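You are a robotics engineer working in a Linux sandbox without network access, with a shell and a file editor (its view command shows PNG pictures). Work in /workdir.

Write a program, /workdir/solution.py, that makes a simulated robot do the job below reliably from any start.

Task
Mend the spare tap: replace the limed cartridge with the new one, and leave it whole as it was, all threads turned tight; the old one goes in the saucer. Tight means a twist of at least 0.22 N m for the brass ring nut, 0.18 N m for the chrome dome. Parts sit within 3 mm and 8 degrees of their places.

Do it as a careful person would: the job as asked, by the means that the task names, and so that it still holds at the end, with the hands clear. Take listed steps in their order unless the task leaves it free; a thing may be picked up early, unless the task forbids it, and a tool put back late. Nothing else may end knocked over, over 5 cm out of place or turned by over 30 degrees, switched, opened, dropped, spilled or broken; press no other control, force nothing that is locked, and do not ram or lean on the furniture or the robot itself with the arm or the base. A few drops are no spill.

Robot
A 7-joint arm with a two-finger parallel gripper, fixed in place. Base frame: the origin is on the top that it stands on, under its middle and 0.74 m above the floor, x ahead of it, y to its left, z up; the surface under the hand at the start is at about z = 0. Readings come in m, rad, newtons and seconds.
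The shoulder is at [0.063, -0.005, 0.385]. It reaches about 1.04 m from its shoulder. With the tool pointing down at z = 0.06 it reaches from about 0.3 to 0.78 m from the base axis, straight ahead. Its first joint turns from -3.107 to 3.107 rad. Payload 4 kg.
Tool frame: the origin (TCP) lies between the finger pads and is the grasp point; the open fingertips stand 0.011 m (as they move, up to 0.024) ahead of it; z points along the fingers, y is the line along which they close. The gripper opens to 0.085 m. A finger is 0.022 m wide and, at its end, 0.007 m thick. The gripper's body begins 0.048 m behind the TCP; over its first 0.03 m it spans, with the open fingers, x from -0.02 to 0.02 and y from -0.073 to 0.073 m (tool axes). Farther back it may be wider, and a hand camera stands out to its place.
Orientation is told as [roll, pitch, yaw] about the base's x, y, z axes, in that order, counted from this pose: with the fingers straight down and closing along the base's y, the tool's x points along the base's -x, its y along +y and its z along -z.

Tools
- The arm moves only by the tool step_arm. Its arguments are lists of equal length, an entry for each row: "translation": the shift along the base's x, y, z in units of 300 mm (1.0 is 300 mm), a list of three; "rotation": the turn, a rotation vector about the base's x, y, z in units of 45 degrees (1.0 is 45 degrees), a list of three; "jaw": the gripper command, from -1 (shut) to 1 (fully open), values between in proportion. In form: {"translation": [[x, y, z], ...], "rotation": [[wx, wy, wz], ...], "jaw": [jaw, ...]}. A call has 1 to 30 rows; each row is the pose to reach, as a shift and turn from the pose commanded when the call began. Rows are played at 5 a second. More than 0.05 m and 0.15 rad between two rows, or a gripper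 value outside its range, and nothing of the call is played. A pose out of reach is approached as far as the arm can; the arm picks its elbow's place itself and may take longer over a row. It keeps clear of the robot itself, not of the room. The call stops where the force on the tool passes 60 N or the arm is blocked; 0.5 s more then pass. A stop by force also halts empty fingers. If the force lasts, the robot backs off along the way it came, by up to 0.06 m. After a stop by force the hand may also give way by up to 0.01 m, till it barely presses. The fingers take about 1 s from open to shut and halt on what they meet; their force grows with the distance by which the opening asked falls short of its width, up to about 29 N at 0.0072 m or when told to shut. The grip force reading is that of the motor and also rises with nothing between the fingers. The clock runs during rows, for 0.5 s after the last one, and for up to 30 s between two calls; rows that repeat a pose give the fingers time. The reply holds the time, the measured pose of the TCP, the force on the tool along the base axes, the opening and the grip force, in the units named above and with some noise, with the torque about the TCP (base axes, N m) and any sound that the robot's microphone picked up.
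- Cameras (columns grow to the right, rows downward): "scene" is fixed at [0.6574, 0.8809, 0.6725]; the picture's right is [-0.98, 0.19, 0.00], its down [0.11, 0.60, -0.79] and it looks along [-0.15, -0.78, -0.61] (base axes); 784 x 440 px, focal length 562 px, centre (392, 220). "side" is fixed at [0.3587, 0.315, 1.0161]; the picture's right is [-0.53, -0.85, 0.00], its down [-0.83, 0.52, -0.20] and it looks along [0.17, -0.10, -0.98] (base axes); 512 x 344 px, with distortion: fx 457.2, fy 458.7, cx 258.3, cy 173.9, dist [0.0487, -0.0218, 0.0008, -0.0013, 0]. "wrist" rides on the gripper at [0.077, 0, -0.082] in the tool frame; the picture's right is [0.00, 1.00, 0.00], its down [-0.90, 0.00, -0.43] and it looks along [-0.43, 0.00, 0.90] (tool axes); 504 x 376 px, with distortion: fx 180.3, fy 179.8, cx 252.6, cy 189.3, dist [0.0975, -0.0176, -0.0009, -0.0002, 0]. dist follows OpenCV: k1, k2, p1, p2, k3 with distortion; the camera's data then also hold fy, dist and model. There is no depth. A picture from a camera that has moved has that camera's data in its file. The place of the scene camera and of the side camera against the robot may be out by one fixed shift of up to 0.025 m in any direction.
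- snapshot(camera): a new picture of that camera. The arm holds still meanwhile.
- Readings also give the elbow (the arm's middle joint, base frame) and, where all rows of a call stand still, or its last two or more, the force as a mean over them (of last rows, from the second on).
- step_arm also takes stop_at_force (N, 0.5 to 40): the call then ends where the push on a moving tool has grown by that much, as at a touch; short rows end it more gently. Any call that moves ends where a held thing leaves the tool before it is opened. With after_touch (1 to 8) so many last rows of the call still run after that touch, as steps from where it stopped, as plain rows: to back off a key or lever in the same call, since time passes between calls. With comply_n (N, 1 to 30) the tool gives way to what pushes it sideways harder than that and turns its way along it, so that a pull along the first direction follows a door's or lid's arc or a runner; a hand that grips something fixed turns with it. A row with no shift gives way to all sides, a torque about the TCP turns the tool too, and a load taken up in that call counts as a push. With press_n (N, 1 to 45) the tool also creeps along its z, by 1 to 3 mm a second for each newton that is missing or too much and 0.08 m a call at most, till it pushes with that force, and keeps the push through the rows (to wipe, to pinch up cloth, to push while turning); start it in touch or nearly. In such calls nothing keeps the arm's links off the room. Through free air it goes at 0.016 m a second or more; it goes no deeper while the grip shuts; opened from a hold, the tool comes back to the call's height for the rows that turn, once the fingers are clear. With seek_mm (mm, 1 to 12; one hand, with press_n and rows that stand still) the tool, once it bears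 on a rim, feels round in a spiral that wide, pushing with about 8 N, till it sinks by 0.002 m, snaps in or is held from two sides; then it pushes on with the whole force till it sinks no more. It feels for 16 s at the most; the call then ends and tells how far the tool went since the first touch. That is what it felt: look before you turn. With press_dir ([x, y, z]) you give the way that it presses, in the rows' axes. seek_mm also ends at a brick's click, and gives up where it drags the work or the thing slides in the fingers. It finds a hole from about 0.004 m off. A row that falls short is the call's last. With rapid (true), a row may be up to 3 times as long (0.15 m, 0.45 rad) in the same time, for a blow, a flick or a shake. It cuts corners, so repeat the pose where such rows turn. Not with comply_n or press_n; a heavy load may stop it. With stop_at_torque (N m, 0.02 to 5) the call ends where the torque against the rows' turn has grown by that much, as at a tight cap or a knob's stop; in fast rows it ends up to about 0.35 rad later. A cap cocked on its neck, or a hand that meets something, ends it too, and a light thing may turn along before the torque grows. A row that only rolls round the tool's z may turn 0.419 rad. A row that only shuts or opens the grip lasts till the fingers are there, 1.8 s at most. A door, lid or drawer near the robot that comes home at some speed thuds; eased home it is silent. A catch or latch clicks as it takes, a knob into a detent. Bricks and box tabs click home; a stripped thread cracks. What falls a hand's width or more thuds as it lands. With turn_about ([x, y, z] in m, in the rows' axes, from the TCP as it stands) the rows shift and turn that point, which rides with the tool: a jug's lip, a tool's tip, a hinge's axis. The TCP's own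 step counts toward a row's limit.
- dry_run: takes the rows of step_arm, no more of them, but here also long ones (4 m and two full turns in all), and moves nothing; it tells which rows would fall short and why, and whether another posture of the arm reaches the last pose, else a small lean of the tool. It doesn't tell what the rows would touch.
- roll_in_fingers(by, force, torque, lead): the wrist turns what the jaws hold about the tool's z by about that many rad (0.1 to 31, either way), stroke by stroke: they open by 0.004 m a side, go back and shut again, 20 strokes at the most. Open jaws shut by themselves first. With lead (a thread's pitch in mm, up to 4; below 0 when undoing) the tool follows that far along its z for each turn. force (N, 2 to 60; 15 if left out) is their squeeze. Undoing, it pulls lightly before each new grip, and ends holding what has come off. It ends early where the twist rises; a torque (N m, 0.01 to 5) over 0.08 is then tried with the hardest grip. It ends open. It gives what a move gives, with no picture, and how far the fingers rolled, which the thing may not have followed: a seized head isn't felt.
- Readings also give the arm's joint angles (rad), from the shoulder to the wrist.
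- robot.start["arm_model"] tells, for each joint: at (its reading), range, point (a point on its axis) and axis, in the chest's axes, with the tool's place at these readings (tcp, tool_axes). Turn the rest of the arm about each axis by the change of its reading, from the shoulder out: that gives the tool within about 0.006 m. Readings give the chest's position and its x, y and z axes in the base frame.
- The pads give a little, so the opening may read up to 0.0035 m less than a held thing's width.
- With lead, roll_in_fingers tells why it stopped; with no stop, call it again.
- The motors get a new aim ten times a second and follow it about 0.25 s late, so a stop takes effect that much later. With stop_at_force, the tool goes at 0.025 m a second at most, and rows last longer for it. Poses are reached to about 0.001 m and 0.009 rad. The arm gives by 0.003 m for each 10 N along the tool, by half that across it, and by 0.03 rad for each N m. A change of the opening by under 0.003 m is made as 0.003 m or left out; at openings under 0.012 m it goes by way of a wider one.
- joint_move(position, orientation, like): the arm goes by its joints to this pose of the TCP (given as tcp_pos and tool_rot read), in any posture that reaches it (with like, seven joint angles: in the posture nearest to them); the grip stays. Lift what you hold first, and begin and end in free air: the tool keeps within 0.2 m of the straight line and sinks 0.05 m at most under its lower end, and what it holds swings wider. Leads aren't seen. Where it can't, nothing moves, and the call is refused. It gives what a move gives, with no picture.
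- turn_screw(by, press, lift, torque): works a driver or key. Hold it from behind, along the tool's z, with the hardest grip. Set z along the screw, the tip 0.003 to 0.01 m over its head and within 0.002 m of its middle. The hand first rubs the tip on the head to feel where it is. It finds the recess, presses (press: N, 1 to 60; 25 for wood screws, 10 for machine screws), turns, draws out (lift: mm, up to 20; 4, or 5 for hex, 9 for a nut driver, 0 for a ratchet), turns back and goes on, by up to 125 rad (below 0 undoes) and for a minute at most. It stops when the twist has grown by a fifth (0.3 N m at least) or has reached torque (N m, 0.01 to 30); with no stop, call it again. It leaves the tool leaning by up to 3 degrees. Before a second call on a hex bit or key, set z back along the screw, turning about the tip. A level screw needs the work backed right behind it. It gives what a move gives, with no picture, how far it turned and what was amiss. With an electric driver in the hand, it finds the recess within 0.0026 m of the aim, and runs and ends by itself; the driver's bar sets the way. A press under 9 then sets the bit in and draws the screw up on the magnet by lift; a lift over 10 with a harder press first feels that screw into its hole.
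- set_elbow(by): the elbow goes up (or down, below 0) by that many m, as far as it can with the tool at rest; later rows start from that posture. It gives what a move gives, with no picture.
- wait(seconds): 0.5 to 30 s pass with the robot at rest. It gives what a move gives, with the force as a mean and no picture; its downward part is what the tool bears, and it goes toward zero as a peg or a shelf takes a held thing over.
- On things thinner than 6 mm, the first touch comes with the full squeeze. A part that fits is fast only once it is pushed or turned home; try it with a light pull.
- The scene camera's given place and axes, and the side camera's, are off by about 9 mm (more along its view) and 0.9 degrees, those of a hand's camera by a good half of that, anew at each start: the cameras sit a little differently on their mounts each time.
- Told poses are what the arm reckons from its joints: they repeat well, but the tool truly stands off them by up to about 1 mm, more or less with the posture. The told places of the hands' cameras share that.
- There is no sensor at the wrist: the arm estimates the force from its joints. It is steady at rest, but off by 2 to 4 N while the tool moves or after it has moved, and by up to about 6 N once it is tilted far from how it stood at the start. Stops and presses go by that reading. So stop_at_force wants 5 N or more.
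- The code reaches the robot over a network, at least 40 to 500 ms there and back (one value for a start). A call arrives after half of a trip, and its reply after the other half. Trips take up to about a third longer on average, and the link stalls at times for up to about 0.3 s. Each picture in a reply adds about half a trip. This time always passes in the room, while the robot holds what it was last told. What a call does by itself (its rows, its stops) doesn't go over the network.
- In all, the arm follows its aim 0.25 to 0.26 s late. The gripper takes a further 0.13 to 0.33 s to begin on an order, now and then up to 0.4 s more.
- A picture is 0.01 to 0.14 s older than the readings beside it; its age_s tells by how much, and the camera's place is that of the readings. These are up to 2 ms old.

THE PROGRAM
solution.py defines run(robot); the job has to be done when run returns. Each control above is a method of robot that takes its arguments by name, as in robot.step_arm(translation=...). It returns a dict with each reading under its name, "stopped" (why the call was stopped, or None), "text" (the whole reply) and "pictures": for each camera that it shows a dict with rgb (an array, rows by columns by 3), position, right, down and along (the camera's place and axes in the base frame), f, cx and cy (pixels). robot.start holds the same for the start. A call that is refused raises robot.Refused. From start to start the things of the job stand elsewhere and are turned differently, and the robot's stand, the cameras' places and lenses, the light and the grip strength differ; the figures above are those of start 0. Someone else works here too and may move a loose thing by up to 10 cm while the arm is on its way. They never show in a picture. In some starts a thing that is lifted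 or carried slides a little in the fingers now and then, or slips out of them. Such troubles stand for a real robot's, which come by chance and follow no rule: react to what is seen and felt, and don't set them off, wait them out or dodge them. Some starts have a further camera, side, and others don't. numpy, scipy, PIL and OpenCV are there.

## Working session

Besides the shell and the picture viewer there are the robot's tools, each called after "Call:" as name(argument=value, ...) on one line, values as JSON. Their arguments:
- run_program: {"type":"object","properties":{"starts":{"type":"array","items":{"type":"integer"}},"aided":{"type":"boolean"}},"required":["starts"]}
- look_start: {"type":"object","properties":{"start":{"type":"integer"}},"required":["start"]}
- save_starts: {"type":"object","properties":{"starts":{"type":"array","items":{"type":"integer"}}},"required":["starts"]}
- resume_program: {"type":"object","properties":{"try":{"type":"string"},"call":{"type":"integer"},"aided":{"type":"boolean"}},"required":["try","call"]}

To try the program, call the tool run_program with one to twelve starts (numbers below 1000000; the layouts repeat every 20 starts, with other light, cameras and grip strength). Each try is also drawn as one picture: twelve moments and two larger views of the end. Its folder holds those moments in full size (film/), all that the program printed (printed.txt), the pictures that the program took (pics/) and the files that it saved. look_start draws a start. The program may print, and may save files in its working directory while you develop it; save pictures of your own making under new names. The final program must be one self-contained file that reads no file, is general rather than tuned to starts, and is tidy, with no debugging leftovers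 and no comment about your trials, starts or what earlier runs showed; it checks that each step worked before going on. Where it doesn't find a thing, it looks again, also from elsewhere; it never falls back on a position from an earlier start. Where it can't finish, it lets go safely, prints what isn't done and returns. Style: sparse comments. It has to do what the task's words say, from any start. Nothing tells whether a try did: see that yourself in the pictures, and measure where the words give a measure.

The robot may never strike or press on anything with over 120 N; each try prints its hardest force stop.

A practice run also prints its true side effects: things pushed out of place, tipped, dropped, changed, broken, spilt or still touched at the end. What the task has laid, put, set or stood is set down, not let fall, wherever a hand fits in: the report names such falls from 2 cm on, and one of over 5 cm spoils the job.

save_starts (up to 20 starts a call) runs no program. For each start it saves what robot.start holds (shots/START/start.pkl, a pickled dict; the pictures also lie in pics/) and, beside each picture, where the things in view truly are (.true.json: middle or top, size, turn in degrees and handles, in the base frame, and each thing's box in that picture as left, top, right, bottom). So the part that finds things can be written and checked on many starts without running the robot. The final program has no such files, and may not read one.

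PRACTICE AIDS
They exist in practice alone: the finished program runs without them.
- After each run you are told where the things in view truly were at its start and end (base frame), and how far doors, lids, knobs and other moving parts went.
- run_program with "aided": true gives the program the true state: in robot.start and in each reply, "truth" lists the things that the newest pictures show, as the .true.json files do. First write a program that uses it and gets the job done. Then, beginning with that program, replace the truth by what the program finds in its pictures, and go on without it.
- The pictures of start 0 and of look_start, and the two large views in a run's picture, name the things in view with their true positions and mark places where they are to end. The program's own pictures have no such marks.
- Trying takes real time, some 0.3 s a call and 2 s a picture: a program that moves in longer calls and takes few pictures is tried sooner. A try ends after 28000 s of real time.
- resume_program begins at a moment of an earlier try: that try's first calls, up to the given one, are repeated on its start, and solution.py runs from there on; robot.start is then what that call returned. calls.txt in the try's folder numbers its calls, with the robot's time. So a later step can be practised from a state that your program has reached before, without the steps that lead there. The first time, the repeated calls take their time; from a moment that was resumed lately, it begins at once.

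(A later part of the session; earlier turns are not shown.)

```bash
cd /workdir && cat dev/src/f_arm.py dev/src/g_bench.py
```

```text
class Trouble(Exception):
    """A step did not work."""


class Grip(NamedTuple):
    """A pose of the hand, with the opening of its fingers."""
    p: np.ndarray
    heading: float
    lean: float = 0.
    opening: float = WIDE_OPEN
    bank: float = 0.

    @property
    def tool(self):
        return Pose(self.p, attitude(self.heading, self.lean, self.bank))

    def moved(self, p, turn):
        return self._replace(p=Pose(p, turn)(self.p), heading=self.heading + turn)

    def spare_reach(self):
        """How far inside its range the wrist stays as the hand comes down to this pose."""
        wrist = self.tool(up(-WRIST_TO_TCP)) - SHOULDER
        spans = norm([wrist, wrist + up(max(TRAVEL - self.p[2], 0.))])
        return min(spans.min() - .26, .71 - spans.max(), norm(flat(wrist)) - .19, norm(flat(self.p - SHOULDER)) - .19)

    def balls(self):
        """The hand as balls: their middles and radii."""
        y = self.opening / 2
        finger = np.array([[.006, y + .004, .018, .005], [-.006, y + .004, .018, .005], [0, y + .008, -.005, .012],
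                           [0, .035 + y / 2, -.05, .02]])
        balls = np.vstack([finger, finger * [1, -1, 1, 1], BODY_BALLS])
        return self.tool(balls[:, :3]), balls[:, 3]


def lookout(p, z=LOOKOUT):
    """The place nearest to p from which the hand can look down with any heading."""
    return flat(SHOULDER, z) + np.clip(norm(flat(p - SHOULDER)), .33, .56) * way(azimuth(p))


def tip_depth(lean):
    """How far the fingertips reach under the TCP."""
    return TCP_TO_TIPS * np.cos(lean) + .011 * abs(np.sin(lean))


class Arm:
    """Moves the tool by place, heading, lean and bank, and keeps the last readings."""

    def __init__(self, robot):
        self.robot = robot
        self.opening, self.lean, self.bank = WIDE_OPEN, 0., 0.
        self.mount, self.camera_shifts, self.heard = np.zeros(6), [], ''
        self.read(robot.start)

    def read(self, reply):
        self.reply = reply
        axes = Rotation.from_euler('xyz', reply['tool_rot']).as_matrix() @ READING_AXES
        self.tool = self.aim = Pose(reply['tcp_pos'], axes)
        self.gap = reply['finger_gap']
        self.heard += str(reply.get('heard', ''))

    @property
    def height(self):
        return self.tool.p[2]

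    @property
    def heading(self):
        return bearing(self.aim.axes[:, 1]) + PI / 2

    @property
    def wrist(self):
        """The heading counted from the arm's own direction, with the turns that the last joint has made."""
        joint = self.reply['joint angles'][6]
        return joint + wrap(self.heading - azimuth(self.aim.p) - joint)

    @property
    def elbow_aside(self):
        return (self.reply['elbow'] - SHOULDER) @ way(azimuth(self.tool(up(-WRIST_TO_TCP))) + PI / 2)

    def move_elbow(self, by):
        with suppress(self.robot.Refused):
            self.read(self.robot.set_elbow(by=by))

    def straighten(self):
        """Take the elbow-up posture, in which the wrist turns equally far both ways."""
        p, heading = self.aim.p, azimuth(self.aim.p)
        orientation = Rotation.from_matrix(attitude(heading) @ READING_AXES).as_euler('xyz')
        with suppress(self.robot.Refused):
            self.read(self.robot.joint_move(position=p.tolist(), orientation=orientation.tolist(),
                                            like=[float(heading), .4, 0., 1.4, 0., 1.3, 0.]))
            self.lean = self.bank = 0.

    def withdraw(self):
        """Go up and back to the usual posture, from wherever the hand was stopped."""
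        with suppress(Trouble):
            self.rise(TRAVEL, slowly=.003)
        with suppress(Trouble):
            self.go(lookout(self.aim.p, max(self.height, CLEAR)), lean=0., bank=0.)
        self.straighten()

    def offsets(self, rows):
        shifts = np.array([row.p - self.aim.p for row in rows])
        return shifts, Rotation.from_matrix([row.axes @ self.aim.axes.T for row in rows]).as_rotvec()

    def play(self, rows, **stops):
        """Gives False where the call was cut short. An elbow that nears the robot's mast is swung aside."""
        for _ in range(4):
            shifts, turns = self.offsets(rows)
            self.read(self.robot.step_arm(translation=(shifts / .3).tolist(), rotation=(turns / (PI / 4)).tolist(),
                                          jaw=[float(2 * self.opening / WIDE_OPEN - 1)] * len(rows), **stops))
            if "near the robot's body" not in self.reply['text']:
                break
            self.move_elbow(-.025)
            shifts, turns = self.offsets(rows)
            rows = rows[np.argmin(norm(shifts) + .3 * norm(turns)):]
        if 'left the tool' in self.reply['text']:
            self.opening = min(self.gap + .02, WIDE_OPEN)
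        for sign in ('left the tool', 'out of reach', 'passed its limit', 'blocked'):
            if sign in self.reply['text']:
                _, self.bank, pitch = Rotation.from_matrix(self.aim.axes @ POINTING_DOWN).as_euler('ZXY')
                self.lean = -pitch
                raise Trouble(f'the move was stopped ({sign})')
        if self.reply['stopped']:
            return False
        self.aim = rows[-1]
        return True

    def go(self, p=None, heading=None, lean=None, bank=None, turn=0., step=.04, swing=.13, rest=1, **stops):
        start, angles = self.aim.p, np.array([self.heading, self.lean, self.bank])
        p = start if p is None else p
        self.lean = self.lean if lean is None else lean
        self.bank = self.bank if bank is None else bank
        if heading is not None:
            turn = wrap(heading - angles[0])
            wrist = self.wrist + turn - wrap(azimuth(p) - azimuth(start))
            turn -= 2 * PI * np.sign(wrist) * (abs(wrist) > WRIST_RANGE)
        change = np.array([turn, self.lean - angles[1], self.bank - angles[2]])
        count = int(max(norm(p - start) / step, norm(change) / swing)) + 1
        rows = [Pose(start + share * (p - start), attitude(*(angles + share * change)))
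                for share in np.r_[np.arange(1, count + 1) / count, np.ones(rest)]]
        for some in np.array_split(rows, int(max(len(rows) / 28, abs(turn) / 2.5)) + 1):
            if not self.play(list(some), **stops):
                return False
            if count > 5 and not stops and abs(self.elbow_aside) > .18:
                self.move_elbow(.06)
        return True

    def roll(self, turn):
        self.go()
        self.go(turn=turn, swing=.2)

    def centre_over(self, p, tip=np.zeros(3)):
        """Take out the last millimetre, till the point tip of the tool stands over p."""
        for _ in range(2):
            error = flat(p - self.tool(tip))
            if norm(error) < .0006:
                break
            self.go(self.aim.p + error)

    def rise(self, z, slowly=0.):
        if slowly:
            self.go(self.aim.p + up(slowly), step=.0015, rest=0)
        if z > self.aim.p[2] + .001:
            self.go(flat(self.aim.p, z))

    def lower(self, z, force=6.):
        """Go down to z or to a touch, and tell the height; a touch counts once it is felt twice."""
        goal = flat(self.aim.p, z)
        for _ in range(4):
            before = self.height
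            if self.go(goal, stop_at_force=force) or before - self.height < .001:
                break
        return self.height

    def face_out(self, p, lean):
        self.go(p, azimuth(p), lean if Grip(p, azimuth(p), lean).spare_reach() > 0 else .3)

    def travel(self, p, heading, lean=0.):
        """Go over everything that stands on the table, then down to p."""
        near = norm(flat(p - self.aim.p)) < .09 and abs(wrap(heading - self.heading)) + abs(lean - self.lean) < .3
        swing = abs(wrap(heading - azimuth(p) - self.wrist))
        z = max(self.aim.p[2] if near else TRAVEL, p[2])
        self.rise(z)
        # Wide turns are made upright, and wide leans in the arm's own plane.
        if not near and max(abs(lean), abs(self.lean)) > (.2 if swing > .8 else .6):
            if self.lean > .6:
                self.face_out(self.aim.p, self.lean)
            self.go(lookout(self.aim.p, CLEAR), lean=0.)
            self.go(lookout(p, CLEAR), azimuth(p))
            self.straighten()
            if lean > .6:
                self.face_out(flat(p, z), lean)
            else:
                self.go(heading=heading)
        self.go(flat(p, z), heading, lean)
        if p[2] < z - .0001 and self.lower(p[2], 8.) > p[2] + .005:
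            raise Trouble('the hand met something on its way down')

    def set_fingers(self, opening):
        self.opening = min(opening, WIDE_OPEN)
        self.play([self.aim] * 3)

    def roll_in_fingers(self, **how):
        self.read(self.robot.roll_in_fingers(**how))
        self.opening = min(self.gap, WIDE_OPEN)
        return self.reply['fingers rolled']

    def look(self, rows=HAND_ROW):
        picture = self.robot.snapshot(camera='wrist')['pictures']['wrist']
        self.camera_shifts.append(View(picture).tool().p - self.tool.p)
        return View(picture, np.median(self.camera_shifts, 0), self.mount, rows)


TAP_POSTS = np.array([[0, .03, .19], [.05, .015, .135], [.075, .015, .135], [.1, .015, .135], [.125, .015, .135],
                      [.15, .018, .135]])
HANDLE = np.array([[.04, 0., .021], [.062, 0., .024], [.084, 0., .027]])
TALLEST = .28


def past_corner(a, b):
    """Signed distance from a square corner, given those from its two sides."""
    return np.hypot(a.clip(0), b.clip(0)) + np.maximum(a, b).clip(None, 0)


class Bench:
    """What stands where: the tap, the saucer, the parts, and the bare wood round them."""
    CELL = .005
    HALF = .65

    def __init__(self, views, tap, saucer, parts):
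        self.tap, self.saucer, self.parts = tap, saucer, parts
        self.middle, self.shunned = tap.p, []
        plans = [view.plan(self.middle, self.HALF, self.CELL) for view in views]
        points = plans[0][1]
        warm = np.nan_to_num([mean_over(warmth(log), np.ones((3, 3))) for log, _ in plans], nan=-1.).max(0)
        wood = warm > .6 * np.median(warm[abs(norm(points - tap.p) - .2) < .06].clip(.2))
        wood |= self.beside_board(points) < .03
        for centre, radius, _ in self.posts():
            wood |= norm(points - centre) < radius + .025
        wood = cv2.morphologyEx(wood.astype(np.uint8), cv2.MORPH_CLOSE, np.ones((3, 3), np.uint8))
        self.bare = cv2.distanceTransform(wood, cv2.DIST_L2, 5) * self.CELL

    def part_posts(self, without=None):
        """The parts that stand or lie about, as upright cylinders: (middle, radius, height)."""
        posts = []
        for part in self.parts:
            if part.pose and part is not without:
                top = part.pose(part.shape.points)[:, 2].max()
                posts += [(flat(part.pose(up(z))), part.radius, top) for z in (.01, part.height - .01)]
                posts += [(flat(part.pose(point)), .012, top) for point in HANDLE if part.has_handle]
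        return posts

    def tap_posts(self):
        return [(self.tap([x, 0, 0]), radius, height) for x, radius, height in TAP_POSTS]

    def posts(self, without=None):
        rim = [(p, .012, .022) for p in self.saucer(.053 * way(np.arange(16) * PI / 8))]
        return self.tap_posts() + self.part_posts(without) + [(self.saucer.p, .05, .005)] + rim

    def beside_board(self, points):
        beyond = abs(self.tap.local(points)[..., :2] - [BOARD_AHEAD, 0.]) - [BOARD_END, BOARD_SIDE]
        return past_corner(beyond[..., 0], beyond[..., 1])

    def bare_at(self, points):
        cells = np.round((points - self.middle + self.HALF)[..., :2] / self.CELL).astype(int)
        cells = cells.clip(0, len(self.bare) - 1)
        return self.bare[cells[..., 0], cells[..., 1]]

    def room(self, points, without=None):
        """How far each point is from the nearest thing; whatever isn't wood counts as a tall wall."""
        things = [(self.bare_at(points), TALLEST), (self.beside_board(points), BOARD_TOP)]
        things += [(norm((points - p)[..., :2]) - radius, height) for p, radius, height in self.posts(without)]
        return np.min([past_corner(beside, points[..., 2] - height) for beside, height in things], 0)

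    def admits(self, shape, pose):
        """Whether a thing can lie so: on the wood or the board, and not inside the board or the tap."""
        points, middle = pose(shape.points), pose(shape.middle)
        sunk = -past_corner(self.beside_board(points), points[:, 2] - BOARD_TOP).min()
        overhang = self.beside_board(middle) * (points[:, 2].min() > .04)
        x, y, z = self.tap.local(points).T
        in_tap = np.hypot(x, y).min() < .022 or np.mean((x > 0) & (x < .16) & (abs(y) < .012) & (z > .085)) > .1
        return max(sunk, overhang) < .005 and not in_tap and np.mean(self.bare_at(points) > 0) > .8

    def leeways(self, grip, without=None):
        """The room round each ball of the hand, and for the arm; far below zero out of reach."""
        (middles, radii), spare = grip.balls(), grip.spare_reach()
        return np.r_[self.room(middles, without) - radii, .4 * spare - (spare < 0)]

    def ease(self, grip, without=None):
        """Higher for a grip that leaves the hand more room and turns the wrist less."""
        wrist = abs(wrap(grip.heading - azimuth(grip.p)))
        room = self.leeways(grip, without).clip(None, .03)
        return (room.mean() + room.min() + 3 * min(room.min(), 0) - .002 * wrist
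                - .05 * (wrist + abs(grip.lean) + abs(grip.bank) > 2.8))

    def parking(self, part, grips, handle):
        """A free place near the tap and a turn that suit these grips and this way of the handle."""
        level = grips[0].lean > 1
        points = self.tap.p + lattice(steps(.4, .01), steps(.4, .01), [0.])
        score = self.room(points, part).clip(None, .095) - .05 * norm(points - self.tap.p)
        score -= .1 * (abs(azimuth(points)) - PI / 2).clip(0) + .03 * sum(norm(points - p) < .06 for p in self.shunned)
        score[abs(norm((points - SHOULDER)[..., :2]) - .49 - .21 * level) > .15 - .04 * level] = np.nan
        options = []
        for merit, p in peaks(score, points, .025, 30):
            for turn in azimuth(p) + steps(.4 if level else 2.4, .4):
                merit_here = merit + sum(self.ease(grip.moved(p, turn), part) for grip in grips)
                if part.has_handle:
                    merit_here += min(self.room(Pose(p, turn + handle)(HANDLE * [1, 0, 0]), part).min(), .07)
                options.append((merit_here, p, turn))
        _, p, turn = best(options)
        if self.room(p, part) < .04:
            raise Trouble(f'there is no room for the {part.name}')
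        return p, turn
```

```bash
cd /workdir && cat dev/src/i_hand.py dev/src/j_job.py
```

```text
TURNING_LEAN, TIPPING = -.45, .87


def grip_on(middle, floor, heading, lean, width):
    """The grip with the TCP as near to middle as the floor lets the fingertips come."""
    back = max(floor + tip_depth(lean) + .002 - middle[2], 0.) / np.cos(lean)
    return Grip(middle - back * attitude(heading, lean)[:, 2], heading, lean, min(width + .02, WIDE_OPEN))


def tips_at(p, heading, lean, opening):
    """The grip with the lowest edge of the fingertips at p."""
    ahead = max(TCP_TO_TIPS * np.sin(lean) - .011 * np.cos(lean), 0)
    return Grip(p + up(tip_depth(lean)) - ahead * way(heading), heading, lean, opening)


def upright_grip(part, heading, lean=0.):
    return tips_at(part.pose.p + up(part.grip - TCP_TO_TIPS), heading, lean, part.width + .025)


def is_lying(pose):
    return abs(pose.axes[2, 2]) < .5


def carrying_grips(part):
    """All the ways to take a part as it lies."""
    pose = part.pose
    axis, waist = bearing(pose.axes[:, 2]), pose(up(part.waist))
    if is_lying(pose):
        ways = [(pose(up(part.height / 2)), axis + PI / 2, part.height)]
        ways += [(waist, axis, 2 * part.radius)] * (not part.has_handle)
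    else:
        twists = steps(.4, .2) if part.has_handle else steps(PI / 2, .26)
        ways = [(waist, pose.yaw + twist, 2 * part.radius) for twist in twists]
    if part.has_handle:
        ways += [(pose(point), pose.yaw, .002 if is_lying(pose) else .009) for point in HANDLE]
    floor = part.shape.lowest(pose)
    return [grip_on(middle, BOARD_TOP if middle[2] > BOARD_TOP else floor, heading + side, lean, width)
            for middle, heading, width in ways for side in (0, PI) for lean in (TURNING_LEAN, 0., .3, .55, .8)]


def righting_grips(part):
    """The ways to turn a part towards upright; the lever's grips go on to where it is tipped and left."""
    pose = part.pose
    axis, waist, floor = bearing(pose.axes[:, 2]), pose(up(part.waist)), part.shape.lowest(pose)
    if is_lying(pose) and part.has_handle:
        rim, ways = flat(pose.p, floor), []
        for side in (1, -1):
            grip = grip_on(waist, floor + part.radius, axis - side * PI / 2, 0., part.height)
            bank = side * TIPPING
            tipped = grip._replace(p=rim + turned(bank * way(grip.heading)) @ (grip.p - rim), bank=bank)
            ways.append([grip, tipped, tipped.moved(up(.008) - .04 * way(axis), 0.)])
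        return ways
    if is_lying(pose):
        headings = [axis]
    else:
        headings = (pose.yaw + (np.array([.4, -.4]) if part.has_handle else steps(PI, .3))) if pose.tilt > 1 else []
    return [[grip_on(waist + .01 * way(one), floor, one, TURNING_LEAN, 2 * part.radius)] for one in headings]


def dragging_grips(part, bench):
    """The ways to draw a part into the open under the shut fingertips, each from its first grip to its last."""
    waist, shifts = part.pose(up(part.waist)), .06 * way(steps(PI, .3))
    if norm(flat(waist - bench.saucer.p)) < .055:
        return []
    ends = part.pose([up(part.waist), HANDLE[-1] if part.has_handle else up(part.height)])
    room = np.min([bench.room(end + share * shifts, part) / share for end in ends for share in (.5, 1.)], 0)
    awkward = (abs(norm(flat(waist - SHOULDER) + shifts) - .5) - .15).clip(0)
    by = shifts[np.argmax(room.clip(None, .07) - awkward)]
    top = flat(waist, part.pose(part.shape.points)[:, 2].max())
    grips = [tips_at(top, azimuth(top) + turn, lean, 0.) for turn in steps(2.4, .3) for lean in (0., .55, .8, 1.)]
    return [[grip, grip.moved(by, 0.)] for grip in grips]


class Hand:
    """Takes, carries and sets down the parts; hold is the pose of the held one in the tool's frame."""

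    def __init__(self, arm, eyes):
        self.arm, self.eyes = arm, eyes
        self.part = self.hold = self.width = self.lean = self.square = None
        self.tried = []

    @property
    def pose(self):
        return Pose(self.arm.tool(self.hold.p), self.arm.tool.axes @ self.hold.axes)

    @property
    def twist(self):
        """By how much the hand's heading differs from the way that the part points."""
        return -bearing(attitude(0., self.lean) @ self.hold.axes[:, 0])

    def close_on(self, part, grip, above):
        arm, p = self.arm, grip.p
        arm.opening, part.stands = grip.opening, False
        self.tried.append(grip)
        arm.travel(flat(p, min(p[2] + above, TRAVEL)), grip.heading, grip.lean)
        arm.centre_over(p)
        if arm.lower(p[2]) > p[2] + .003:
            raise Trouble(f'the fingers met something over the {part.name}')
        arm.centre_over(p)
        tool = arm.tool
        arm.set_fingers(0.)
        if arm.gap < .002:
            raise Trouble(f'the fingers did not find the {part.name}')
        self.hold = Pose(tool.local(part.pose.p), tool.axes.T @ part.pose.axes)
        self.part, self.width, self.lean, self.square = part, arm.gap, grip.lean, False

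    def grasp(self, part, grip):
        self.close_on(part, grip, .038)
        if abs(self.width - part.width) > .0025:
            self.part = None
            raise Trouble(f'the fingers did not close on the {part.name}')
        self.hold.p[1], self.square = 0., not grip.lean
        self.tried.pop()

    def holding(self):
        if not self.part or self.arm.opening:
            return False
        return abs(self.arm.gap - self.width) < (.0025 if self.square else .4 * self.width)

    def check(self):
        if not self.holding():
            raise Trouble(f'the {self.part.name} has left the fingers')

    def lift(self):
        arm, part = self.arm, self.part
        start, in_tap = arm.aim.p, part.in_tap
        part.in_tap, part.pose = False, None
        arm.go(start + up(.009), step=.0015, rest=2)
        if arm.height < start[2] + .005 and in_tap and part.has_handle:
            arm.go(start + up(.014), step=.001, rest=2)
        if arm.height < start[2] + .005 or in_tap and not arm.go(start + up(.04), step=.002, stop_at_force=9):
            self.part, part.in_tap = None, in_tap
            arm.go(flat(start, max(start[2], arm.height - .009)), step=.003)
            raise Trouble(f'the {part.name} does not come free')
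        arm.rise(TRAVEL)
        self.check()

    def see_foot(self):
        """A part may slide in the fingers: see how it sits now, and give the height of its lowest point."""
        arm, part = self.arm, self.part
        self.check()
        if self.square:
            views, shape = [arm.look()], LEVER_HUB if part.has_handle else part.shape
            self.hold.p[2] = part.grip + .007
            _, pose = fit(views, shape, self.pose, [shift(up(1.))], [(.011, .001)])
            if part.has_handle:
                _, pose = fit(views, part.shape, pose, TURNING, [(.24, .03)])
            self.hold = Pose(flat(self.hold.p, arm.tool.local(pose.p)[2]), arm.tool.axes.T @ pose.axes)
        return part.shape.lowest(self.pose)

    def underside(self, heading, lean):
        """From the TCP to the point under the part's waist, level with its lowest point."""
        axes = attitude(heading, lean)
        pose = Pose(axes @ self.hold.p, axes @ self.hold.axes)
        return flat(pose(up(self.part.waist)), self.part.shape.lowest(pose))

    def bring(self, p, heading, lean, above):
        """Hold the part that high over p; gives the height of the tool with the part at p."""
        arm = self.arm
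        if norm(flat(p - self.pose.p)) > .01 or lean != arm.lean:
            arm.travel(flat(p - self.underside(heading, lean), TRAVEL), heading, lean)
        twist = self.twist
        self.see_foot()
        heading += self.twist - twist
        goal = p - self.underside(heading, lean)
        arm.go(goal + up(above), heading, lean)
        arm.centre_over(p, self.hold(up(self.part.waist)))
        self.check()
        return goal[2]

    def release(self):
        part, arm, pose = self.part, self.arm, self.pose
        if not part.in_tap:
            axes = yawed(pose.yaw) if pose.tilt < .5 else pose.axes
            part.pose = part.shape.resting(flat(pose(part.shape.middle)), axes)
        self.part, part.stands = None, self.square
        arm.set_fingers(self.width + .025)
        arm.rise(0., slowly=.003)
        arm.go(arm.aim(up(-.04)), step=.01)

    def touch_down(self, p, heading, lean):
        """Lower the part on to p; gives False where it meets something sooner."""
        z = self.bring(p, heading, lean, .07)
        self.arm.lower(z - .012)
        return self.see_foot() < p[2] + (.012 if self.square else .03)

    def park(self, turn=0., later=()):
        """Set the part down in the open, with the hand leaning further by turn and with room for the later grips.

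        These are told from the place under the part, with the hand's heading at zero.
        """
        bench, part, lean = self.eyes.bench, self.part, self.lean + turn
        grip = Grip(-self.underside(0., lean), 0., lean, self.width + .025)
        grips = [grip, grip._replace(p=grip.tool(up(-.04))), *later]
        p, heading = bench.parking(part, grips, -self.twist)
        if not self.touch_down(p, heading, lean):
            # Either the place is taken, or the part hangs askew and will touch as early elsewhere.
            bench.shunned.append(p)
            self.lift()
            self.touch_down(*bench.parking(part, grips, -self.twist), lean)
        self.release()

    def tip_over(self, tipped, left):
        """Tip the held lever over the rim of its foot, and draw the fingers out from under it."""
        arm = self.arm
        arm.rise(arm.height + .008)
        arm.go(tipped.p + up(.008), bank=tipped.bank, swing=.08)
        arm.lower(tipped.p[2])
        self.part = None
        arm.set_fingers(self.width + .008)
        arm.go(arm.aim.p + left.p - tipped.p, step=.004)
        arm.go(arm.aim.p + up(.06))
        arm.go(flat(arm.aim.p, TRAVEL), bank=0.)
        arm.withdraw()

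    def drag(self, first, last):
        arm = self.arm
        arm.opening = 0.
        self.tried.append(first)
        arm.travel(flat(first.p, TRAVEL), first.heading, first.lean)
        arm.lower(first.p[2] - .015)
        arm.go(flat(last.p, arm.height), step=.004, press_n=7, press_dir=[0, 0, -1])
        arm.withdraw()
        arm.set_fingers(WIDE_OPEN)

    def easiest(self, part, ways):
        """The best of several runs of grips, with its merit; grips like those that were tried count for less."""
        def merit(grip):
            alike = sum(np.exp(-norm(grip.p - old.p) / .015 - norm((grip.tool.axes - old.tool.axes).ravel()))
                        for old in self.tried)
            return self.eyes.bench.ease(grip, part) - .01 * abs(grip.lean) - .05 * alike

        def off_centre(grip):
            return max(norm(flat(grip.p - part.pose.p)) - .025, 0)

        return best([(-9., None)] + [(min(map(merit, grips)) - .25 * off_centre(grips[0]), grips) for grips in ways])

    def rearrange(self, part):
        """Bring a part that lies badly one step nearer to standing upright in the open."""
        pose, ways = part.pose, righting_grips(part)
        merit, grips = self.easiest(part, ways)
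        if merit > 0 and (len(grips) == 1 or pose(up(part.waist))[2] < part.radius + .003):
            self.close_on(part, grips[0], TRAVEL)
            if grips[1:]:
                self.tip_over(*grips[1:])
            else:
                self.lift()
                self.park(PI / 2)
            return
        merit, (grip,) = self.easiest(part, [[grip] for grip in carrying_grips(part)])
        dragging, grips = self.easiest(part, dragging_grips(part, self.eyes.bench))
        if merit < min(dragging - .03, 0):
            self.drag(*grips)
            return
        self.close_on(part, grip, TRAVEL)
        self.lift()
        later = min(ways, key=lambda one: abs(wrap(one[0].heading - grip.heading)), default=[])
        self.park(0., [one.moved(-flat(pose(up(part.waist))), 0.).moved(np.zeros(3), -grip.heading) for one in later])

    def pick_off_tap(self, part, pose):
        """Take a fallen part off the tap, across the way that it hangs, and park it."""
        middle, part.pose = pose(part.shape.middle), pose
        heading = pose.yaw if part.has_handle or pose.tilt < .15 else bearing(pose.axes[:, 2])
        heading += PI * (abs(wrap(heading - azimuth(middle))) > PI / 2)
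        z = max(middle[2] + .012, part.seat + min(part.grip, .06) + .003)
        with suppress(Trouble):
            self.close_on(part, Grip(flat(middle, z), heading), .038)
        if not self.part or self.width < (.008 if part.is_cartridge else 2 * part.radius - .004):
            self.part = part.pose = None
            self.let_go()
            return
        part.in_tap = True
        self.lift()
        self.park()

    def fetch(self, part):
        """Have a loose part stand upright where the hand can take it, and know just where."""
        eyes = self.eyes
        for _ in range(10):
            if part.stands and eyes.inspect(part):
                return
            if not part.pose and (pose := eyes.search_tap(part)):
                self.pick_off_tap(part, pose)
            eyes.search(part)
            if not part.pose:
                raise Trouble(f'the {part.name} was not found')
            awkward = sum(norm(flat(grip.p - part.pose.p)) < .015 for grip in self.tried[-3:]) > 1
            part.stands = not awkward and part.pose.tilt < .1 and part.pose.p[2] < .003 and eyes.inspect(part)
            if part.stands:
                return
            self.rearrange(part)
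        raise Trouble(f'the {part.name} does not come to stand')

    def let_go(self):
        """Put down what is still held, and get the hand clear."""
        if self.holding() and not self.part.in_tap:
            self.arm.withdraw()
            self.park()
        self.part = None
        with suppress(Trouble):
            self.arm.set_fingers(self.arm.opening or self.arm.gap + .016)
        self.arm.withdraw()


ATTEMPTS, SEARCHES = 15, 4


class Job:
    def __init__(self, robot):
        self.arm = Arm(robot)
        self.lever, self.dome, self.nut, self.old, self.new = self.parts = make_parts()
        self.eyes = Eyes(self.arm, self.parts)
        self.hand = Hand(self.arm, self.eyes)
        self.laid_in_saucer = False

    @property
    def bench(self):
        return self.eyes.bench

    def survey(self):
        if not self.bench:
            self.eyes.survey()
        self.hand.fetch(self.new)
        self.eyes.find_saucer()

    def holds_fast(self):
        """Try the held part with a light pull."""
        arm = self.arm
        start = arm.tool.p
        arm.go(flat(arm.aim.p, start[2] + .004), step=.0015, rest=2)
        fast = arm.height - start[2] < .002
        if fast:
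            arm.go(flat(arm.aim.p, start[2]))
        return fast

    def grip_afresh(self, z, wrist=None):
        """Let go of a part on the tap and take it again, at that height and with that turn of the wrist."""
        arm = self.arm
        arm.set_fingers(self.hand.width + .018)
        arm.go(flat(arm.aim.p, z))
        if wrist is not None:
            arm.roll(wrist - arm.wrist)
        arm.centre_over(self.bench.tap.p)
        arm.set_fingers(0.)
        self.hand.check()

    def unscrew(self, part):
        arm = self.arm
        for stroke in range(8):
            if not self.holds_fast():
                return
            part.threaded = max(part.threaded, stroke * 5.2)
            self.grip_afresh(arm.height, -2.6)
            arm.go(flat(arm.aim.p, arm.height + .0015))
            arm.roll(5.2)
            self.hand.check()
            arm.go(flat(arm.aim.p, arm.height))
        raise Trouble(f'the {part.name} does not come off')

    def take(self, part, lean=0.):
        """Get a part into the hand, from the tap or from wherever it stands."""
        if part.in_tap:
            tap = self.eyes.find_tap()
            part.pose = Pose(tap.p + up(part.seat), tap.yaw)
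        else:
            self.hand.fetch(part)
        tap, pose = self.bench.tap, part.pose
        if part.has_handle:
            twists = steps(.4, .2)
        else:
            twists = steps(PI, .2) if part.pitch else np.arange(4) * PI / 2
        twist = max(twists, key=lambda twist: (
            self.bench.ease(upright_grip(part, pose.yaw + twist, lean), part)
            - .02 * abs(twist) * part.has_handle
            - .004 * abs(wrap(pose.yaw + twist - self.arm.heading))
            - .05 * (abs(wrap(tap.yaw + twist - azimuth(tap.p))) > 2.8 and not part.pitch)))
        try:
            self.hand.grasp(part, upright_grip(part, pose.yaw + twist, lean))
        except Trouble:
            if part.in_tap:
                part.in_tap, part.pose = False, None
            raise
        if part.in_tap and part.pitch:
            self.unscrew(part)
        self.hand.lift()

    def take_off(self, part):
        if part.in_tap:
            self.take(part)
            self.hand.park()
        self.hand.fetch(part)

    def discard(self, part):
        hand = self.hand
        if self.laid_in_saucer and self.eyes.saucer_is_filled():
            return
        self.laid_in_saucer = False
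        self.take(part, reaching_lean(self.bench.saucer.p))
        self.eyes.find_saucer(hand.lean)
        saucer = self.bench.saucer.p
        if not hand.touch_down(saucer + up(.005), azimuth(saucer), hand.lean):
            raise Trouble('the cartridge met something over the saucer')
        hand.release()
        if not self.eyes.saucer_is_filled():
            raise Trouble('the cartridge is not in the saucer')
        self.laid_in_saucer = True

    def insert(self, part):
        arm, hand, tap = self.arm, self.hand, self.bench.tap
        heading = tap.yaw + hand.twist
        if part.pitch:
            heading = max(steps(PI, .2), key=lambda one: self.bench.ease(Grip(tap(up(part.seat + part.grip)), one)))
        yaw = heading - hand.twist
        tries = [(np.zeros(3), 0.)] + [(.0018 * way(heading + k * PI / 2), 0.) for k in range(4)]
        tries += [(np.zeros(3), turn) for turn in (.07, -.07) if not part.pitch]
        for offset, turn in tries:
            z = hand.bring(tap.p + offset + up(part.seat), yaw + hand.twist + turn, 0., .04)
            arm.lower(z - .005)
            if hand.see_foot() < part.seat + .007:
                part.in_tap = True
                return
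            arm.rise(z + .04, slowly=.004)
        raise Trouble(f'the {part.name} does not go on')

    def tighten(self, part):
        """A thread is tight once two rolls have ended on their torque; a slow stroke after each adds a margin."""
        arm, rolled, stops = self.arm, 0., 0
        self.grip_afresh(part.seat + part.grip + .003)
        arm.lower(arm.height - .005)
        for _ in range(10):
            rolled += arm.roll_in_fingers(by=25, force=30, lead=part.pitch * 1000, torque=.3)
            stops += 'torque asked' in arm.reply['text'] and rolled > part.threaded - 1
            if arm.reply['stopped']:
                self.grip_afresh(part.seat + part.grip + .001, 1.)
                arm.go(turn=-.35, swing=.02, stop_at_torque=.6)
            if stops == 2:
                break
        else:
            raise Trouble(f'the {part.name} does not turn tight')
        if not self.holds_fast():
            raise Trouble(f'the {part.name} has not taken the thread')

    def press_home(self, part):
        arm = self.arm
        self.grip_afresh(part.seat + part.grip + .002)
        for _ in range(3):
            if 'snap' not in arm.heard:
                arm.go(flat(arm.aim.p, part.seat + part.grip - .014), stop_at_force=35)
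            if 'snap' in arm.heard:
                arm.go(flat(arm.aim.p, part.seat + part.grip))
                return
            arm.go(flat(arm.aim.p, part.seat + part.grip + .006), step=.002)
        raise Trouble(f'the {part.name} does not snap on')

    def confirm_cartridge(self):
        new = self.new
        if not new.in_tap:
            self.put_on(new)
        if not self.eyes.shows_in_tap(new):
            new.in_tap, new.pose = False, None
            raise Trouble('the new cartridge is not in the tap')

    def put_on(self, part):
        """A part that a failed attempt has left on the tap may sit askew, so it is stood on the table first."""
        if part.in_tap or not part.stands:
            self.take_off(part)
        self.eyes.find_tap()
        if part is self.nut:
            self.confirm_cartridge()
        self.take(part)
        self.arm.heard = ''
        self.insert(part)
        if part.pitch:
            self.tighten(part)
        if part is self.lever:
            self.press_home(part)
        self.hand.release()
        if part is self.lever and not self.eyes.lever_sits_right():
            raise Trouble('the lever does not sit as it did')

    def attempt(self, name, step, *arguments):
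        for _ in range(ATTEMPTS):
            try:
                step(*arguments)
                return True
            except (Trouble, self.arm.robot.Refused) as trouble:
                print(f'{name}: {trouble}')
            for _ in range(3):
                with suppress(Trouble, self.arm.robot.Refused):
                    self.hand.let_go()
                    break
            if any(part.misses >= SEARCHES for part in self.parts):
                break
        return False

    def run(self):
        plan = [('find the things', self.survey)]
        plan += [(f'take off the {part.name}', self.take_off, part) for part in (self.lever, self.dome, self.nut)]
        plan += [('put the old cartridge in the saucer', self.discard, self.old)]
        plan += [(f'fit the {part.name}', self.put_on, part) for part in (self.new, self.nut, self.dome, self.lever)]
        plan += [('see that the old cartridge is still in the saucer', self.discard, self.old)]
        while plan and self.attempt(*plan[0]):
            plan.pop(0)
        if plan:
            print('Not done:', '; '.join(name for name, *_ in plan))
        else:
            self.arm.rise(CLEAR)
            print('Done.')


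def run(robot):
    Job(robot).run()
```

```bash
cd /workdir && cat dev/src/h_eyes.py
```

```text
def reaching_lean(p):
    """The least lean of the hand with which it reaches out to p on the table."""
    leans = [lean for lean in (0., .3, .55, .8) if Grip(flat(p, .07), azimuth(p), lean).spare_reach() > 0]
    return (leans + [1.])[0]


class Eyes:
    """Finds the things with the hand camera and keeps the bench up to date."""

    def __init__(self, arm, parts):
        self.arm, self.parts = arm, parts
        self.bench = self.board = self.board_look = self.tap_on_board = self.overview = None

    def look_round(self, p, z=LOOKOUT):
        p = lookout(p, z)
        self.arm.rise(TRAVEL)
        self.arm.go(lookout(self.arm.aim.p, z), lean=0.)
        self.arm.go(p, azimuth(p))
        for turn in (0., 2.1, -2.1):
            if turn <= 0:
                self.arm.straighten()
            self.arm.go(p, azimuth(p) + turn)
            yield self.arm.look()

    def sweep(self):
        """Pictures from ever more places round the tap."""
        for offset in way(np.arange(6) * PI / 3) * .22:
            if self.bench.bare_at(lookout(self.bench.tap.p + offset)) > .03:
                yield from self.look_round(self.bench.tap.p + offset, CLEAR)

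    def look_down_on(self, p, heading, z):
        self.arm.travel(flat(p, z) - .07 * way(heading), heading)
        return self.arm.look()

    def look_out_at(self, p, lean):
        heading = azimuth(p)
        self.arm.travel(flat(p, TRAVEL + .015) - min(.034 + .27 * lean, .22) * way(heading), heading, lean)
        return self.arm.look()

    def try_look(self, grip):
        with suppress(Trouble):
            self.arm.travel(grip.p, grip.heading, grip.lean)
            return self.arm.look()
        self.arm.withdraw()
        return None

    def look_from(self, p, direction):
        """A slanting picture of p from that side, as close as there is room for; None if there is none."""
        headings = direction + np.radians([50, 70, 90, -50, -70, -90])
        headings = sorted(headings, key=lambda one: abs(wrap(one - azimuth(p))))
        ways = [(distance, heading, 0.) for distance in (.18, .23, .29) for heading in headings]
        ways += [(.27, direction + PI, .7)]
        ways += [(distance, heading, 0.) for distance in (.36, .45) for heading in headings]
        for distance, heading, lean in ways:
            eye = p + distance * (.5 * way(direction) + up(.866))
            grip = Grip(eye - attitude(heading, lean) @ CAMERA_IN_TOOL, heading, lean, self.arm.opening)
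            if self.bench.leeways(grip).min() > .01 and self.bench.room(np.linspace(p, eye, 12)[3:]).min() > 0:
                return self.try_look(grip)
        return None

    def look_about(self, p):
        """Pictures of p from three sides, or from two; none where there is no room for that."""
        turns = np.radians([180, 60, -60, 120, -120, 0, 150, -150])
        views = list(itertools.islice(filter(None, (self.look_from(p, azimuth(p) + turn) for turn in turns)), 3))
        return views if len(views) > 1 else []

    def likely_places(self):
        """Where to look for the tap: between saucer and cartridge as the fixed cameras show them, then elsewhere."""
        views = [View(picture, rows=len(picture['rgb']))
                 for name, picture in self.arm.robot.start['pictures'].items() if name != 'wrist']
        saucer = best(find_saucer(view, SHOULDER, 1.) for view in views)
        cartridge = best(find_blue(view, SHOULDER, 1.) for view in views)
        places = [p for (score, p), least in ((saucer, .3), (cartridge, .62)) if score > least]
        return [np.mean(places, 0)] * (len(places) == 2) + places + [self.arm.aim.p]

    @staticmethod
    def boards_in(views, middle, half):
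        boards = []
        for _, p in ranked(one for view in views for one in find_board(view, middle, half, 3)):
            if Grip(flat(p, TRAVEL), azimuth(p)).spare_reach() > 0 and all(norm(p - other) > .06 for other in boards):
                boards.append(p)
        return boards[:3]

    def survey(self):
        for place in self.likely_places():
            views = list(self.look_round(place))
            for p in self.boards_in(views, self.arm.aim.p, .45):
                if tap := self.calibrate_on(p):
                    self.chart(views, tap)
                    return
                self.arm.rise(LOOKOUT)
        raise Trouble('the tap was not found')

    def calibrate_on(self, p):
        """Watch the lever's mark from all round: that gives the camera's true mount and the pose of the tap."""
        mark, outward = flat(p, LEVER_SEAT + MARK_HEIGHT), azimuth(p)
        views, marks, yaws = [], [], []
        for turn, back, z in ((0, .04, .31), (0, .07, .235), (0, 0, .22), (2.1, 0, .22), (2.1, .07, .235),
                              (-2.1, .04, .29), (-2.1, .07, .235), (-2.1, 0, .22)):
            self.arm.travel(flat(mark, z) - back * way(outward + turn), outward + turn)
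            view = self.arm.look(rows=HAND_ROW + 40)
            score, middle, yaw = find_mark(view, mark, .03 if marks else .06)
            if score > .08:
                views.append(view)
                marks.append(middle)
                yaws.append(yaw)
                mark = np.mean(marks, 0)
            elif not marks:
                return None
        mount, axis, errors = calibrate(views, marks)
        if (errors < .7).sum() < 6:
            return None
        self.arm.mount = mount
        return Pose(axis, bearing(way(np.array(yaws)).sum(0)))

    def chart(self, views, tap):
        self.board, self.board_look = self.fit_board(Pose(tap([BOARD_AHEAD, 0., 0.]), tap.yaw))
        self.tap_on_board = self.board.local(tap.p)
        if norm(self.tap_on_board + [BOARD_AHEAD, 0., 0.]) > .006:
            raise Trouble('the board is not where the tap stands')
        self.overview = list(self.look_round(tap.p))
        for view in views:
            view.remount(self.arm.mount)
        views = views + self.overview
        saucer = best(find_saucer(view, tap.p, .55) for view in views)[1]
        cartridge = best(find_blue(view, tap.p, .45) for view in views)[1]
        self.parts[-1].pose = Pose(flat(cartridge))
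        self.bench = Bench(views, Pose(tap.p, self.board.yaw), Pose(flat(saucer)), self.parts)

    def fit_board(self, guess, half=.01):
        """The board is always seen from the same side, so that a small move of it shows truly."""
        view = self.look_down_on(guess.p, azimuth(guess.p), TRAVEL + .005)
        _, board = fit([view], BOARD, guess, LEVEL + TURNING, [(half, .002), (half, .002), (8 * half, .02)])
        return board, board_sides(view, board)

    def board_guesses(self):
        yield self.board, .01
        for p in self.boards_in(list(self.look_round(self.board.p)), self.board.p, .3):
            yield Pose(p, self.board.yaw), .034

    def find_tap(self):
        for guess, half in self.board_guesses():
            board, sides = self.fit_board(guess, half)
            if norm(board.p - guess.p) > .004:
                board, sides = self.fit_board(board)
            if (sides > .5 * self.board_look - .04).all():
                self.board = board
                self.bench.tap = Pose(board(self.tap_on_board), board.yaw)
                return self.bench.tap
        raise Trouble('the tap was not found again')

    def saucer_guesses(self):
        yield self.bench.saucer.p
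        for view in itertools.chain(self.look_round(self.bench.saucer.p), self.sweep()):
            score, p = find_saucer(view, self.bench.tap.p, .6)
            if score > .3:
                yield flat(p)

    def find_saucer(self, lean=None):
        for guess in self.saucer_guesses():
            for _ in range(2):
                view = self.look_out_at(guess, reaching_lean(guess) if lean is None else lean)
                score, p = find_saucer(view, guess, .25)
                if score < .3:
                    break
                if norm(flat(p) - guess) < .025:
                    self.bench.saucer = fit([view], SAUCER, Pose(flat(p)), LEVEL, [(.012, .002)] * 2)[1]
                    return view
                guess = flat(p)
        raise Trouble('the saucer was not found')

    def saucer_is_filled(self):
        log, points = self.find_saucer().plan(self.bench.saucer.p + up(.02), .055, .002)
        red = redness(log)[norm((points - self.bench.saucer.p)[..., :2]) < .052]
        return np.mean(red < .4 * np.nanpercentile(red, 75)) > .08

    @staticmethod
    def shows_mark(view, lever, turn=.3):
        mark = lever(up(MARK_HEIGHT))
        score, middle, yaw = find_mark(view, mark)
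        return score > .08 and norm(middle - mark) < .003 and abs(wrap(yaw - lever.yaw)) < turn

    def look_closely(self, part, pose):
        """A picture of a standing part from the side that it is best taken from; None where there is no room."""
        bench, over = self.bench, flat(pose.p, part.height + .045)
        headings = pose.yaw + steps(.4, .2) if part.has_handle else azimuth(pose.p) + steps(2.6, .2)
        pairs = [(Grip(flat(pose.p, part.grip), heading, 0., part.width + .025),
                  Grip(over - .07 * way(heading), heading, 0., self.arm.opening)) for heading in headings]
        taking, looking = max(pairs, key=lambda pair: bench.ease(pair[0], part) + bench.ease(pair[1]))
        if min(bench.leeways(taking, part).min(), bench.leeways(looking).min()) > 0:
            return self.try_look(looking)
        return None

    def inspect(self, part):
        """Whether a part stands upright near its last place with room to take it; if so, just where."""
        guess = part.pose
        for _ in range(3):
            view = self.look_closely(part, guess)
            if not view:
                return False
            ranges = [(.018, .0015)] * 2 + [(.15 * part.has_handle, .03)]
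            score, pose = fit([view], part.shape, guess, LEVEL + TURNING, ranges)
            if part.is_cartridge:
                ranges = [(.001, .0005)] * 2 + [(.12, .03)]
                score, pose = fit([view], part.shape, find_key(view, pose), LEVEL + TURNING, ranges)
            if score < .45 or part.has_handle and not self.shows_mark(view, pose):
                return False
            if norm(pose.p - guess.p) < .008:
                part.pose = pose
                return True
            guess = pose
        return False

    def odd_spots(self, part):
        """Places that may hold a stray part: first what has changed since the start, then whatever isn't wood."""
        middle, step = self.bench.middle, .004
        points = self.overview[0].plan(middle, .65, step)[1]

        def spots(odd, least):
            for centre, radius, _ in self.bench.part_posts(part) + self.bench.tap_posts():
                odd = np.where(norm(points - centre) < radius + .02, .5 * odd, odd)
            odd = odd * in_reach(points) * (self.bench.bare_at(points) > 0)
            return [p for score, p in peaks(odd, points, .045, 5) if score > least]

        changes = [view.plan(middle, .65, step)[0] - old.plan(middle, .65, step)[0]
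                   for view, old in zip(self.look_round(middle), self.overview)]
        odd = np.sort([np.nan_to_num(oddness(change, step), nan=-1.) for change in changes], 0)
        yield from spots(np.where(odd[1] < 0, .8 * odd[2], odd[1]), .2)
        if part.misses:
            odd = np.ma.masked_invalid([oddness(view.plan(middle, .65, step)[0], step) for view in self.sweep()])
            free = (odd.count(0) > 1) & (self.bench.room(points, part) > 0)
            yield from spots(np.ma.median(odd, 0).filled(0.) * free, .15)

    def examine(self, p):
        """Look at a place from several sides; gives the loose parts that are there, with their poses noted."""
        bench, views = self.bench, self.look_about(p + up(.015))
        loose = [part for part in self.parts if views and not part.in_tap]
        floors = [p] + [p + up(BOARD_TOP)] * int(bench.beside_board(p) < .03)
        floors += [p + up(.005)] * int(norm(p - bench.saucer.p) < .05)
        fits = [(*fit_resting(views, part, floor), part) for part in loose for floor in floors]
        fits += [(*fit_propped(views, part, p), part) for part in loose if part.has_handle and part.misses]
        found = []
        for _, pose, part in ranked(fits):
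            overlaps = any(norm(other.pose(other.shape.points) - pose(up(part.waist))).min() < .7 * part.radius
                           or norm(other.pose(up(other.waist)) - pose(part.shape.points)).min() < .7 * other.radius
                           for other in found)
            if part in found or overlaps or not bench.admits(part.shape, pose):
                continue
            if is_blue(views[0], pose) == part.is_new:
                if evidence(views, part.shape, pose) < (.5 if part.is_cartridge and not part.is_new else .8):
                    break
                part.pose = pose
                found.append(part)
        return found

    def search(self, part):
        """Find a part however it lies on the table; its pose is None where that fails."""
        last = [flat(part.pose(part.shape.middle))] if part.pose else []
        seen = []
        for p in itertools.chain(last, self.odd_spots(part)):
            if len(seen) < 12 and all(norm(p - other) > .025 for other in seen):
                seen.append(p)
                if part in self.examine(p):
                    part.misses = 0
                    return
        part.pose, part.misses = None, part.misses + 1

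    def search_tap(self, part):
        """The pose of a part that has fallen on to the open tap, or None; one that is lost may be there unseen."""
        if any(other.in_tap for other in self.parts[:self.parts.index(part)]):
            return None
        tap = self.find_tap()
        if views := self.look_about(tap.p + up(.15)):
            _, pose = fit_perched(views, part, tap)
            if evidence(views, part.shape, pose) > .87:
                return pose
        return Pose(tap.p + up(part.seat), tap.yaw) if part.misses else None

    def shows_in_tap(self, cartridge):
        tap = self.bench.tap
        return is_blue(self.look_down_on(tap.p, azimuth(tap.p), TRAVEL), Pose(tap.p + up(cartridge.seat)))

    def lever_sits_right(self):
        tap = self.find_tap()
        view = self.look_down_on(tap.p, azimuth(tap.p), TRAVEL)
        return self.shows_mark(view, Pose(tap(up(LEVER_SEAT)), tap.yaw), .1)
```

View /workdir/runs/056_start2025/film.png

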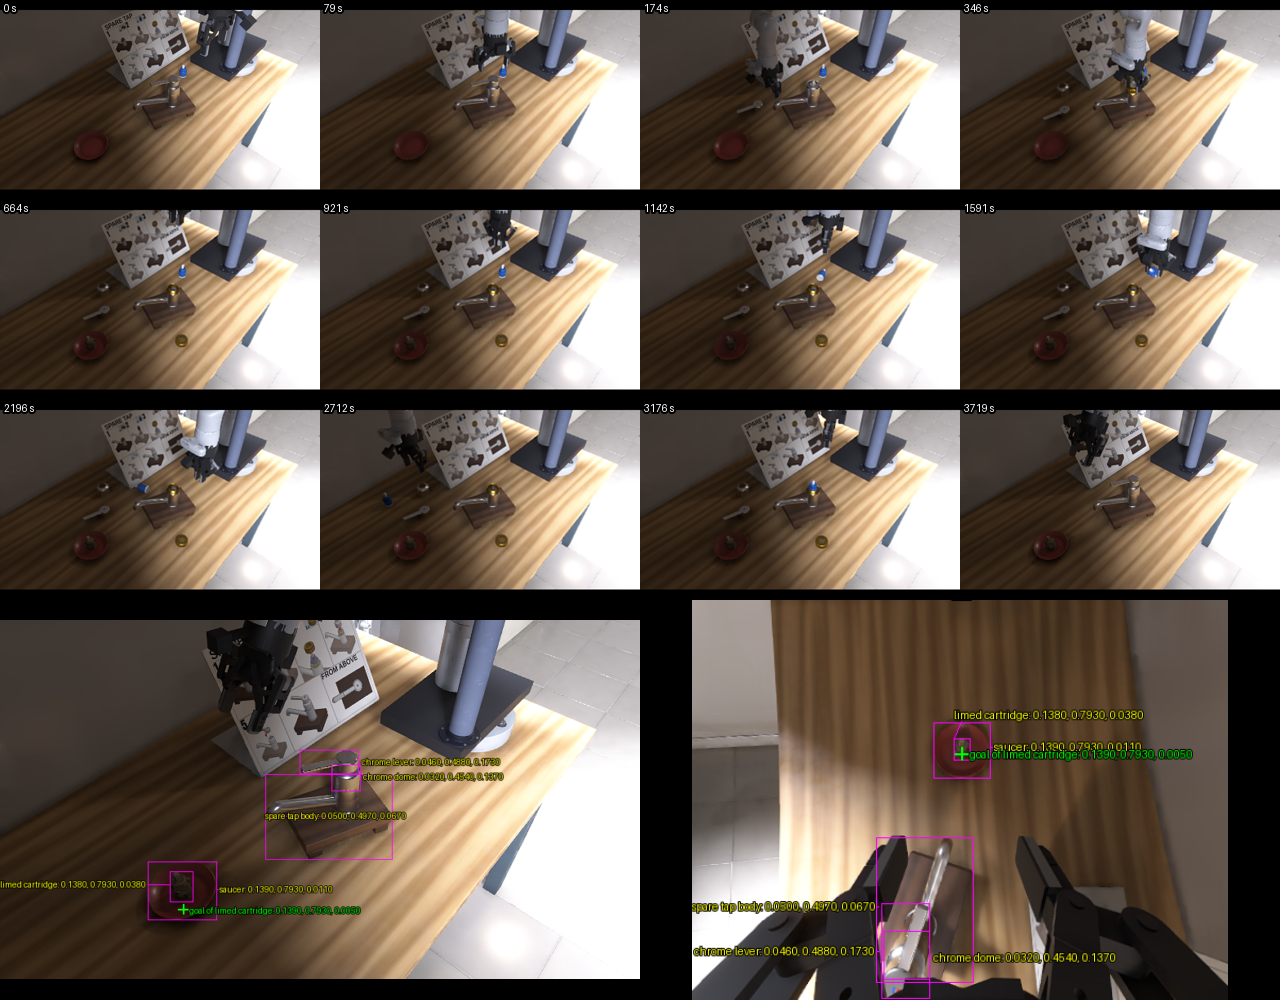

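```bash
cd /workdir && sed -n 255,282p runs/056_start2025/calls.txt | cut -c1-220; echo ...; sed -n 360,386p runs/056_start2025/calls.txt | cut -c1-220; echo ...; sed -n 980,1010p runs/056_start2025/calls.txt | cut -c1-220
```

```text
255 564.7 s step_arm
256 566.6 s step_arm
257 568.7 s step_arm
258 569.2 s snapshot
259 571.8 s step_arm
260 574.1 s set_elbow
261 574.6 s snapshot
262 578.2 s step_arm
263 581.5 s step_arm
264 588.0 s step_arm
265 588.5 s snapshot
266 590.4 s step_arm
267 593.0 s step_arm
268 594.4 s step_arm
269 596.5 s step_arm
270 599.0 s step_arm
271 601.1 s step_arm
272 603.3 s step_arm
273 604.8 s step_arm
274 606.5 s step_arm
275 614.7 s joint_move
276 616.9 s step_arm
277 617.3 s snapshot
278 621.1 s step_arm
279 622.6 s step_arm
280 623.2 s snapshot
281 624.8 s step_arm
282 628.7 s step_arm
...
360 927.6 s snapshot
361 929.8 s step_arm
362 933.2 s step_arm
363 936.5 s step_arm
364 936.9 s snapshot
365 940.6 s step_arm
366 944.0 s step_arm
367 950.1 s step_arm
368 950.5 s snapshot
369 952.7 s step_arm
370 954.2 s step_arm
371 956.8 s step_arm
372 958.2 s step_arm
373 960.6 s step_arm
374 963.1 s step_arm
375 965.1 s step_arm
376 968.4 s step_arm
377 970.5 s step_arm
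378 972.0 s step_arm
379 973.7 s step_arm
380 977.8 s joint_move
381 979.7 s step_arm
382 980.1 s snapshot
383 984.0 s step_arm
384 985.5 s step_arm
385 986.0 s snapshot
386 987.5 s step_arm
...
980 2988.2 s step_arm
981 2988.6 s snapshot
982 2993.6 s step_arm
983 3001.5 s step_arm
984 3001.9 s snapshot
985 3004.5 s step_arm
986 3008.4 s step_arm
987 3012.2 s step_arm
988 3020.2 s step_arm
989 3021.5 s step_arm
990 3024.2 s step_arm
991 3025.5 s step_arm
992 3026.8 s step_arm
993 3028.9 s step_arm
994 3031.7 s step_arm
995 3033.8 s step_arm
996 3036.0 s step_arm
997 3037.5 s step_arm
998 3039.7 s step_arm
999 3043.5 s step_arm
1000 3043.9 s snapshot
1001 3047.9 s step_arm
1002 3049.4 s step_arm
1003 3049.9 s snapshot
1004 3051.4 s step_arm
1005 3054.7 s step_arm
1006 3056.3 s step_arm
1007 3056.8 s snapshot
1008 3058.3 s step_arm
1009 3060.2 s step_arm
1010 3061.8 s step_arm
```

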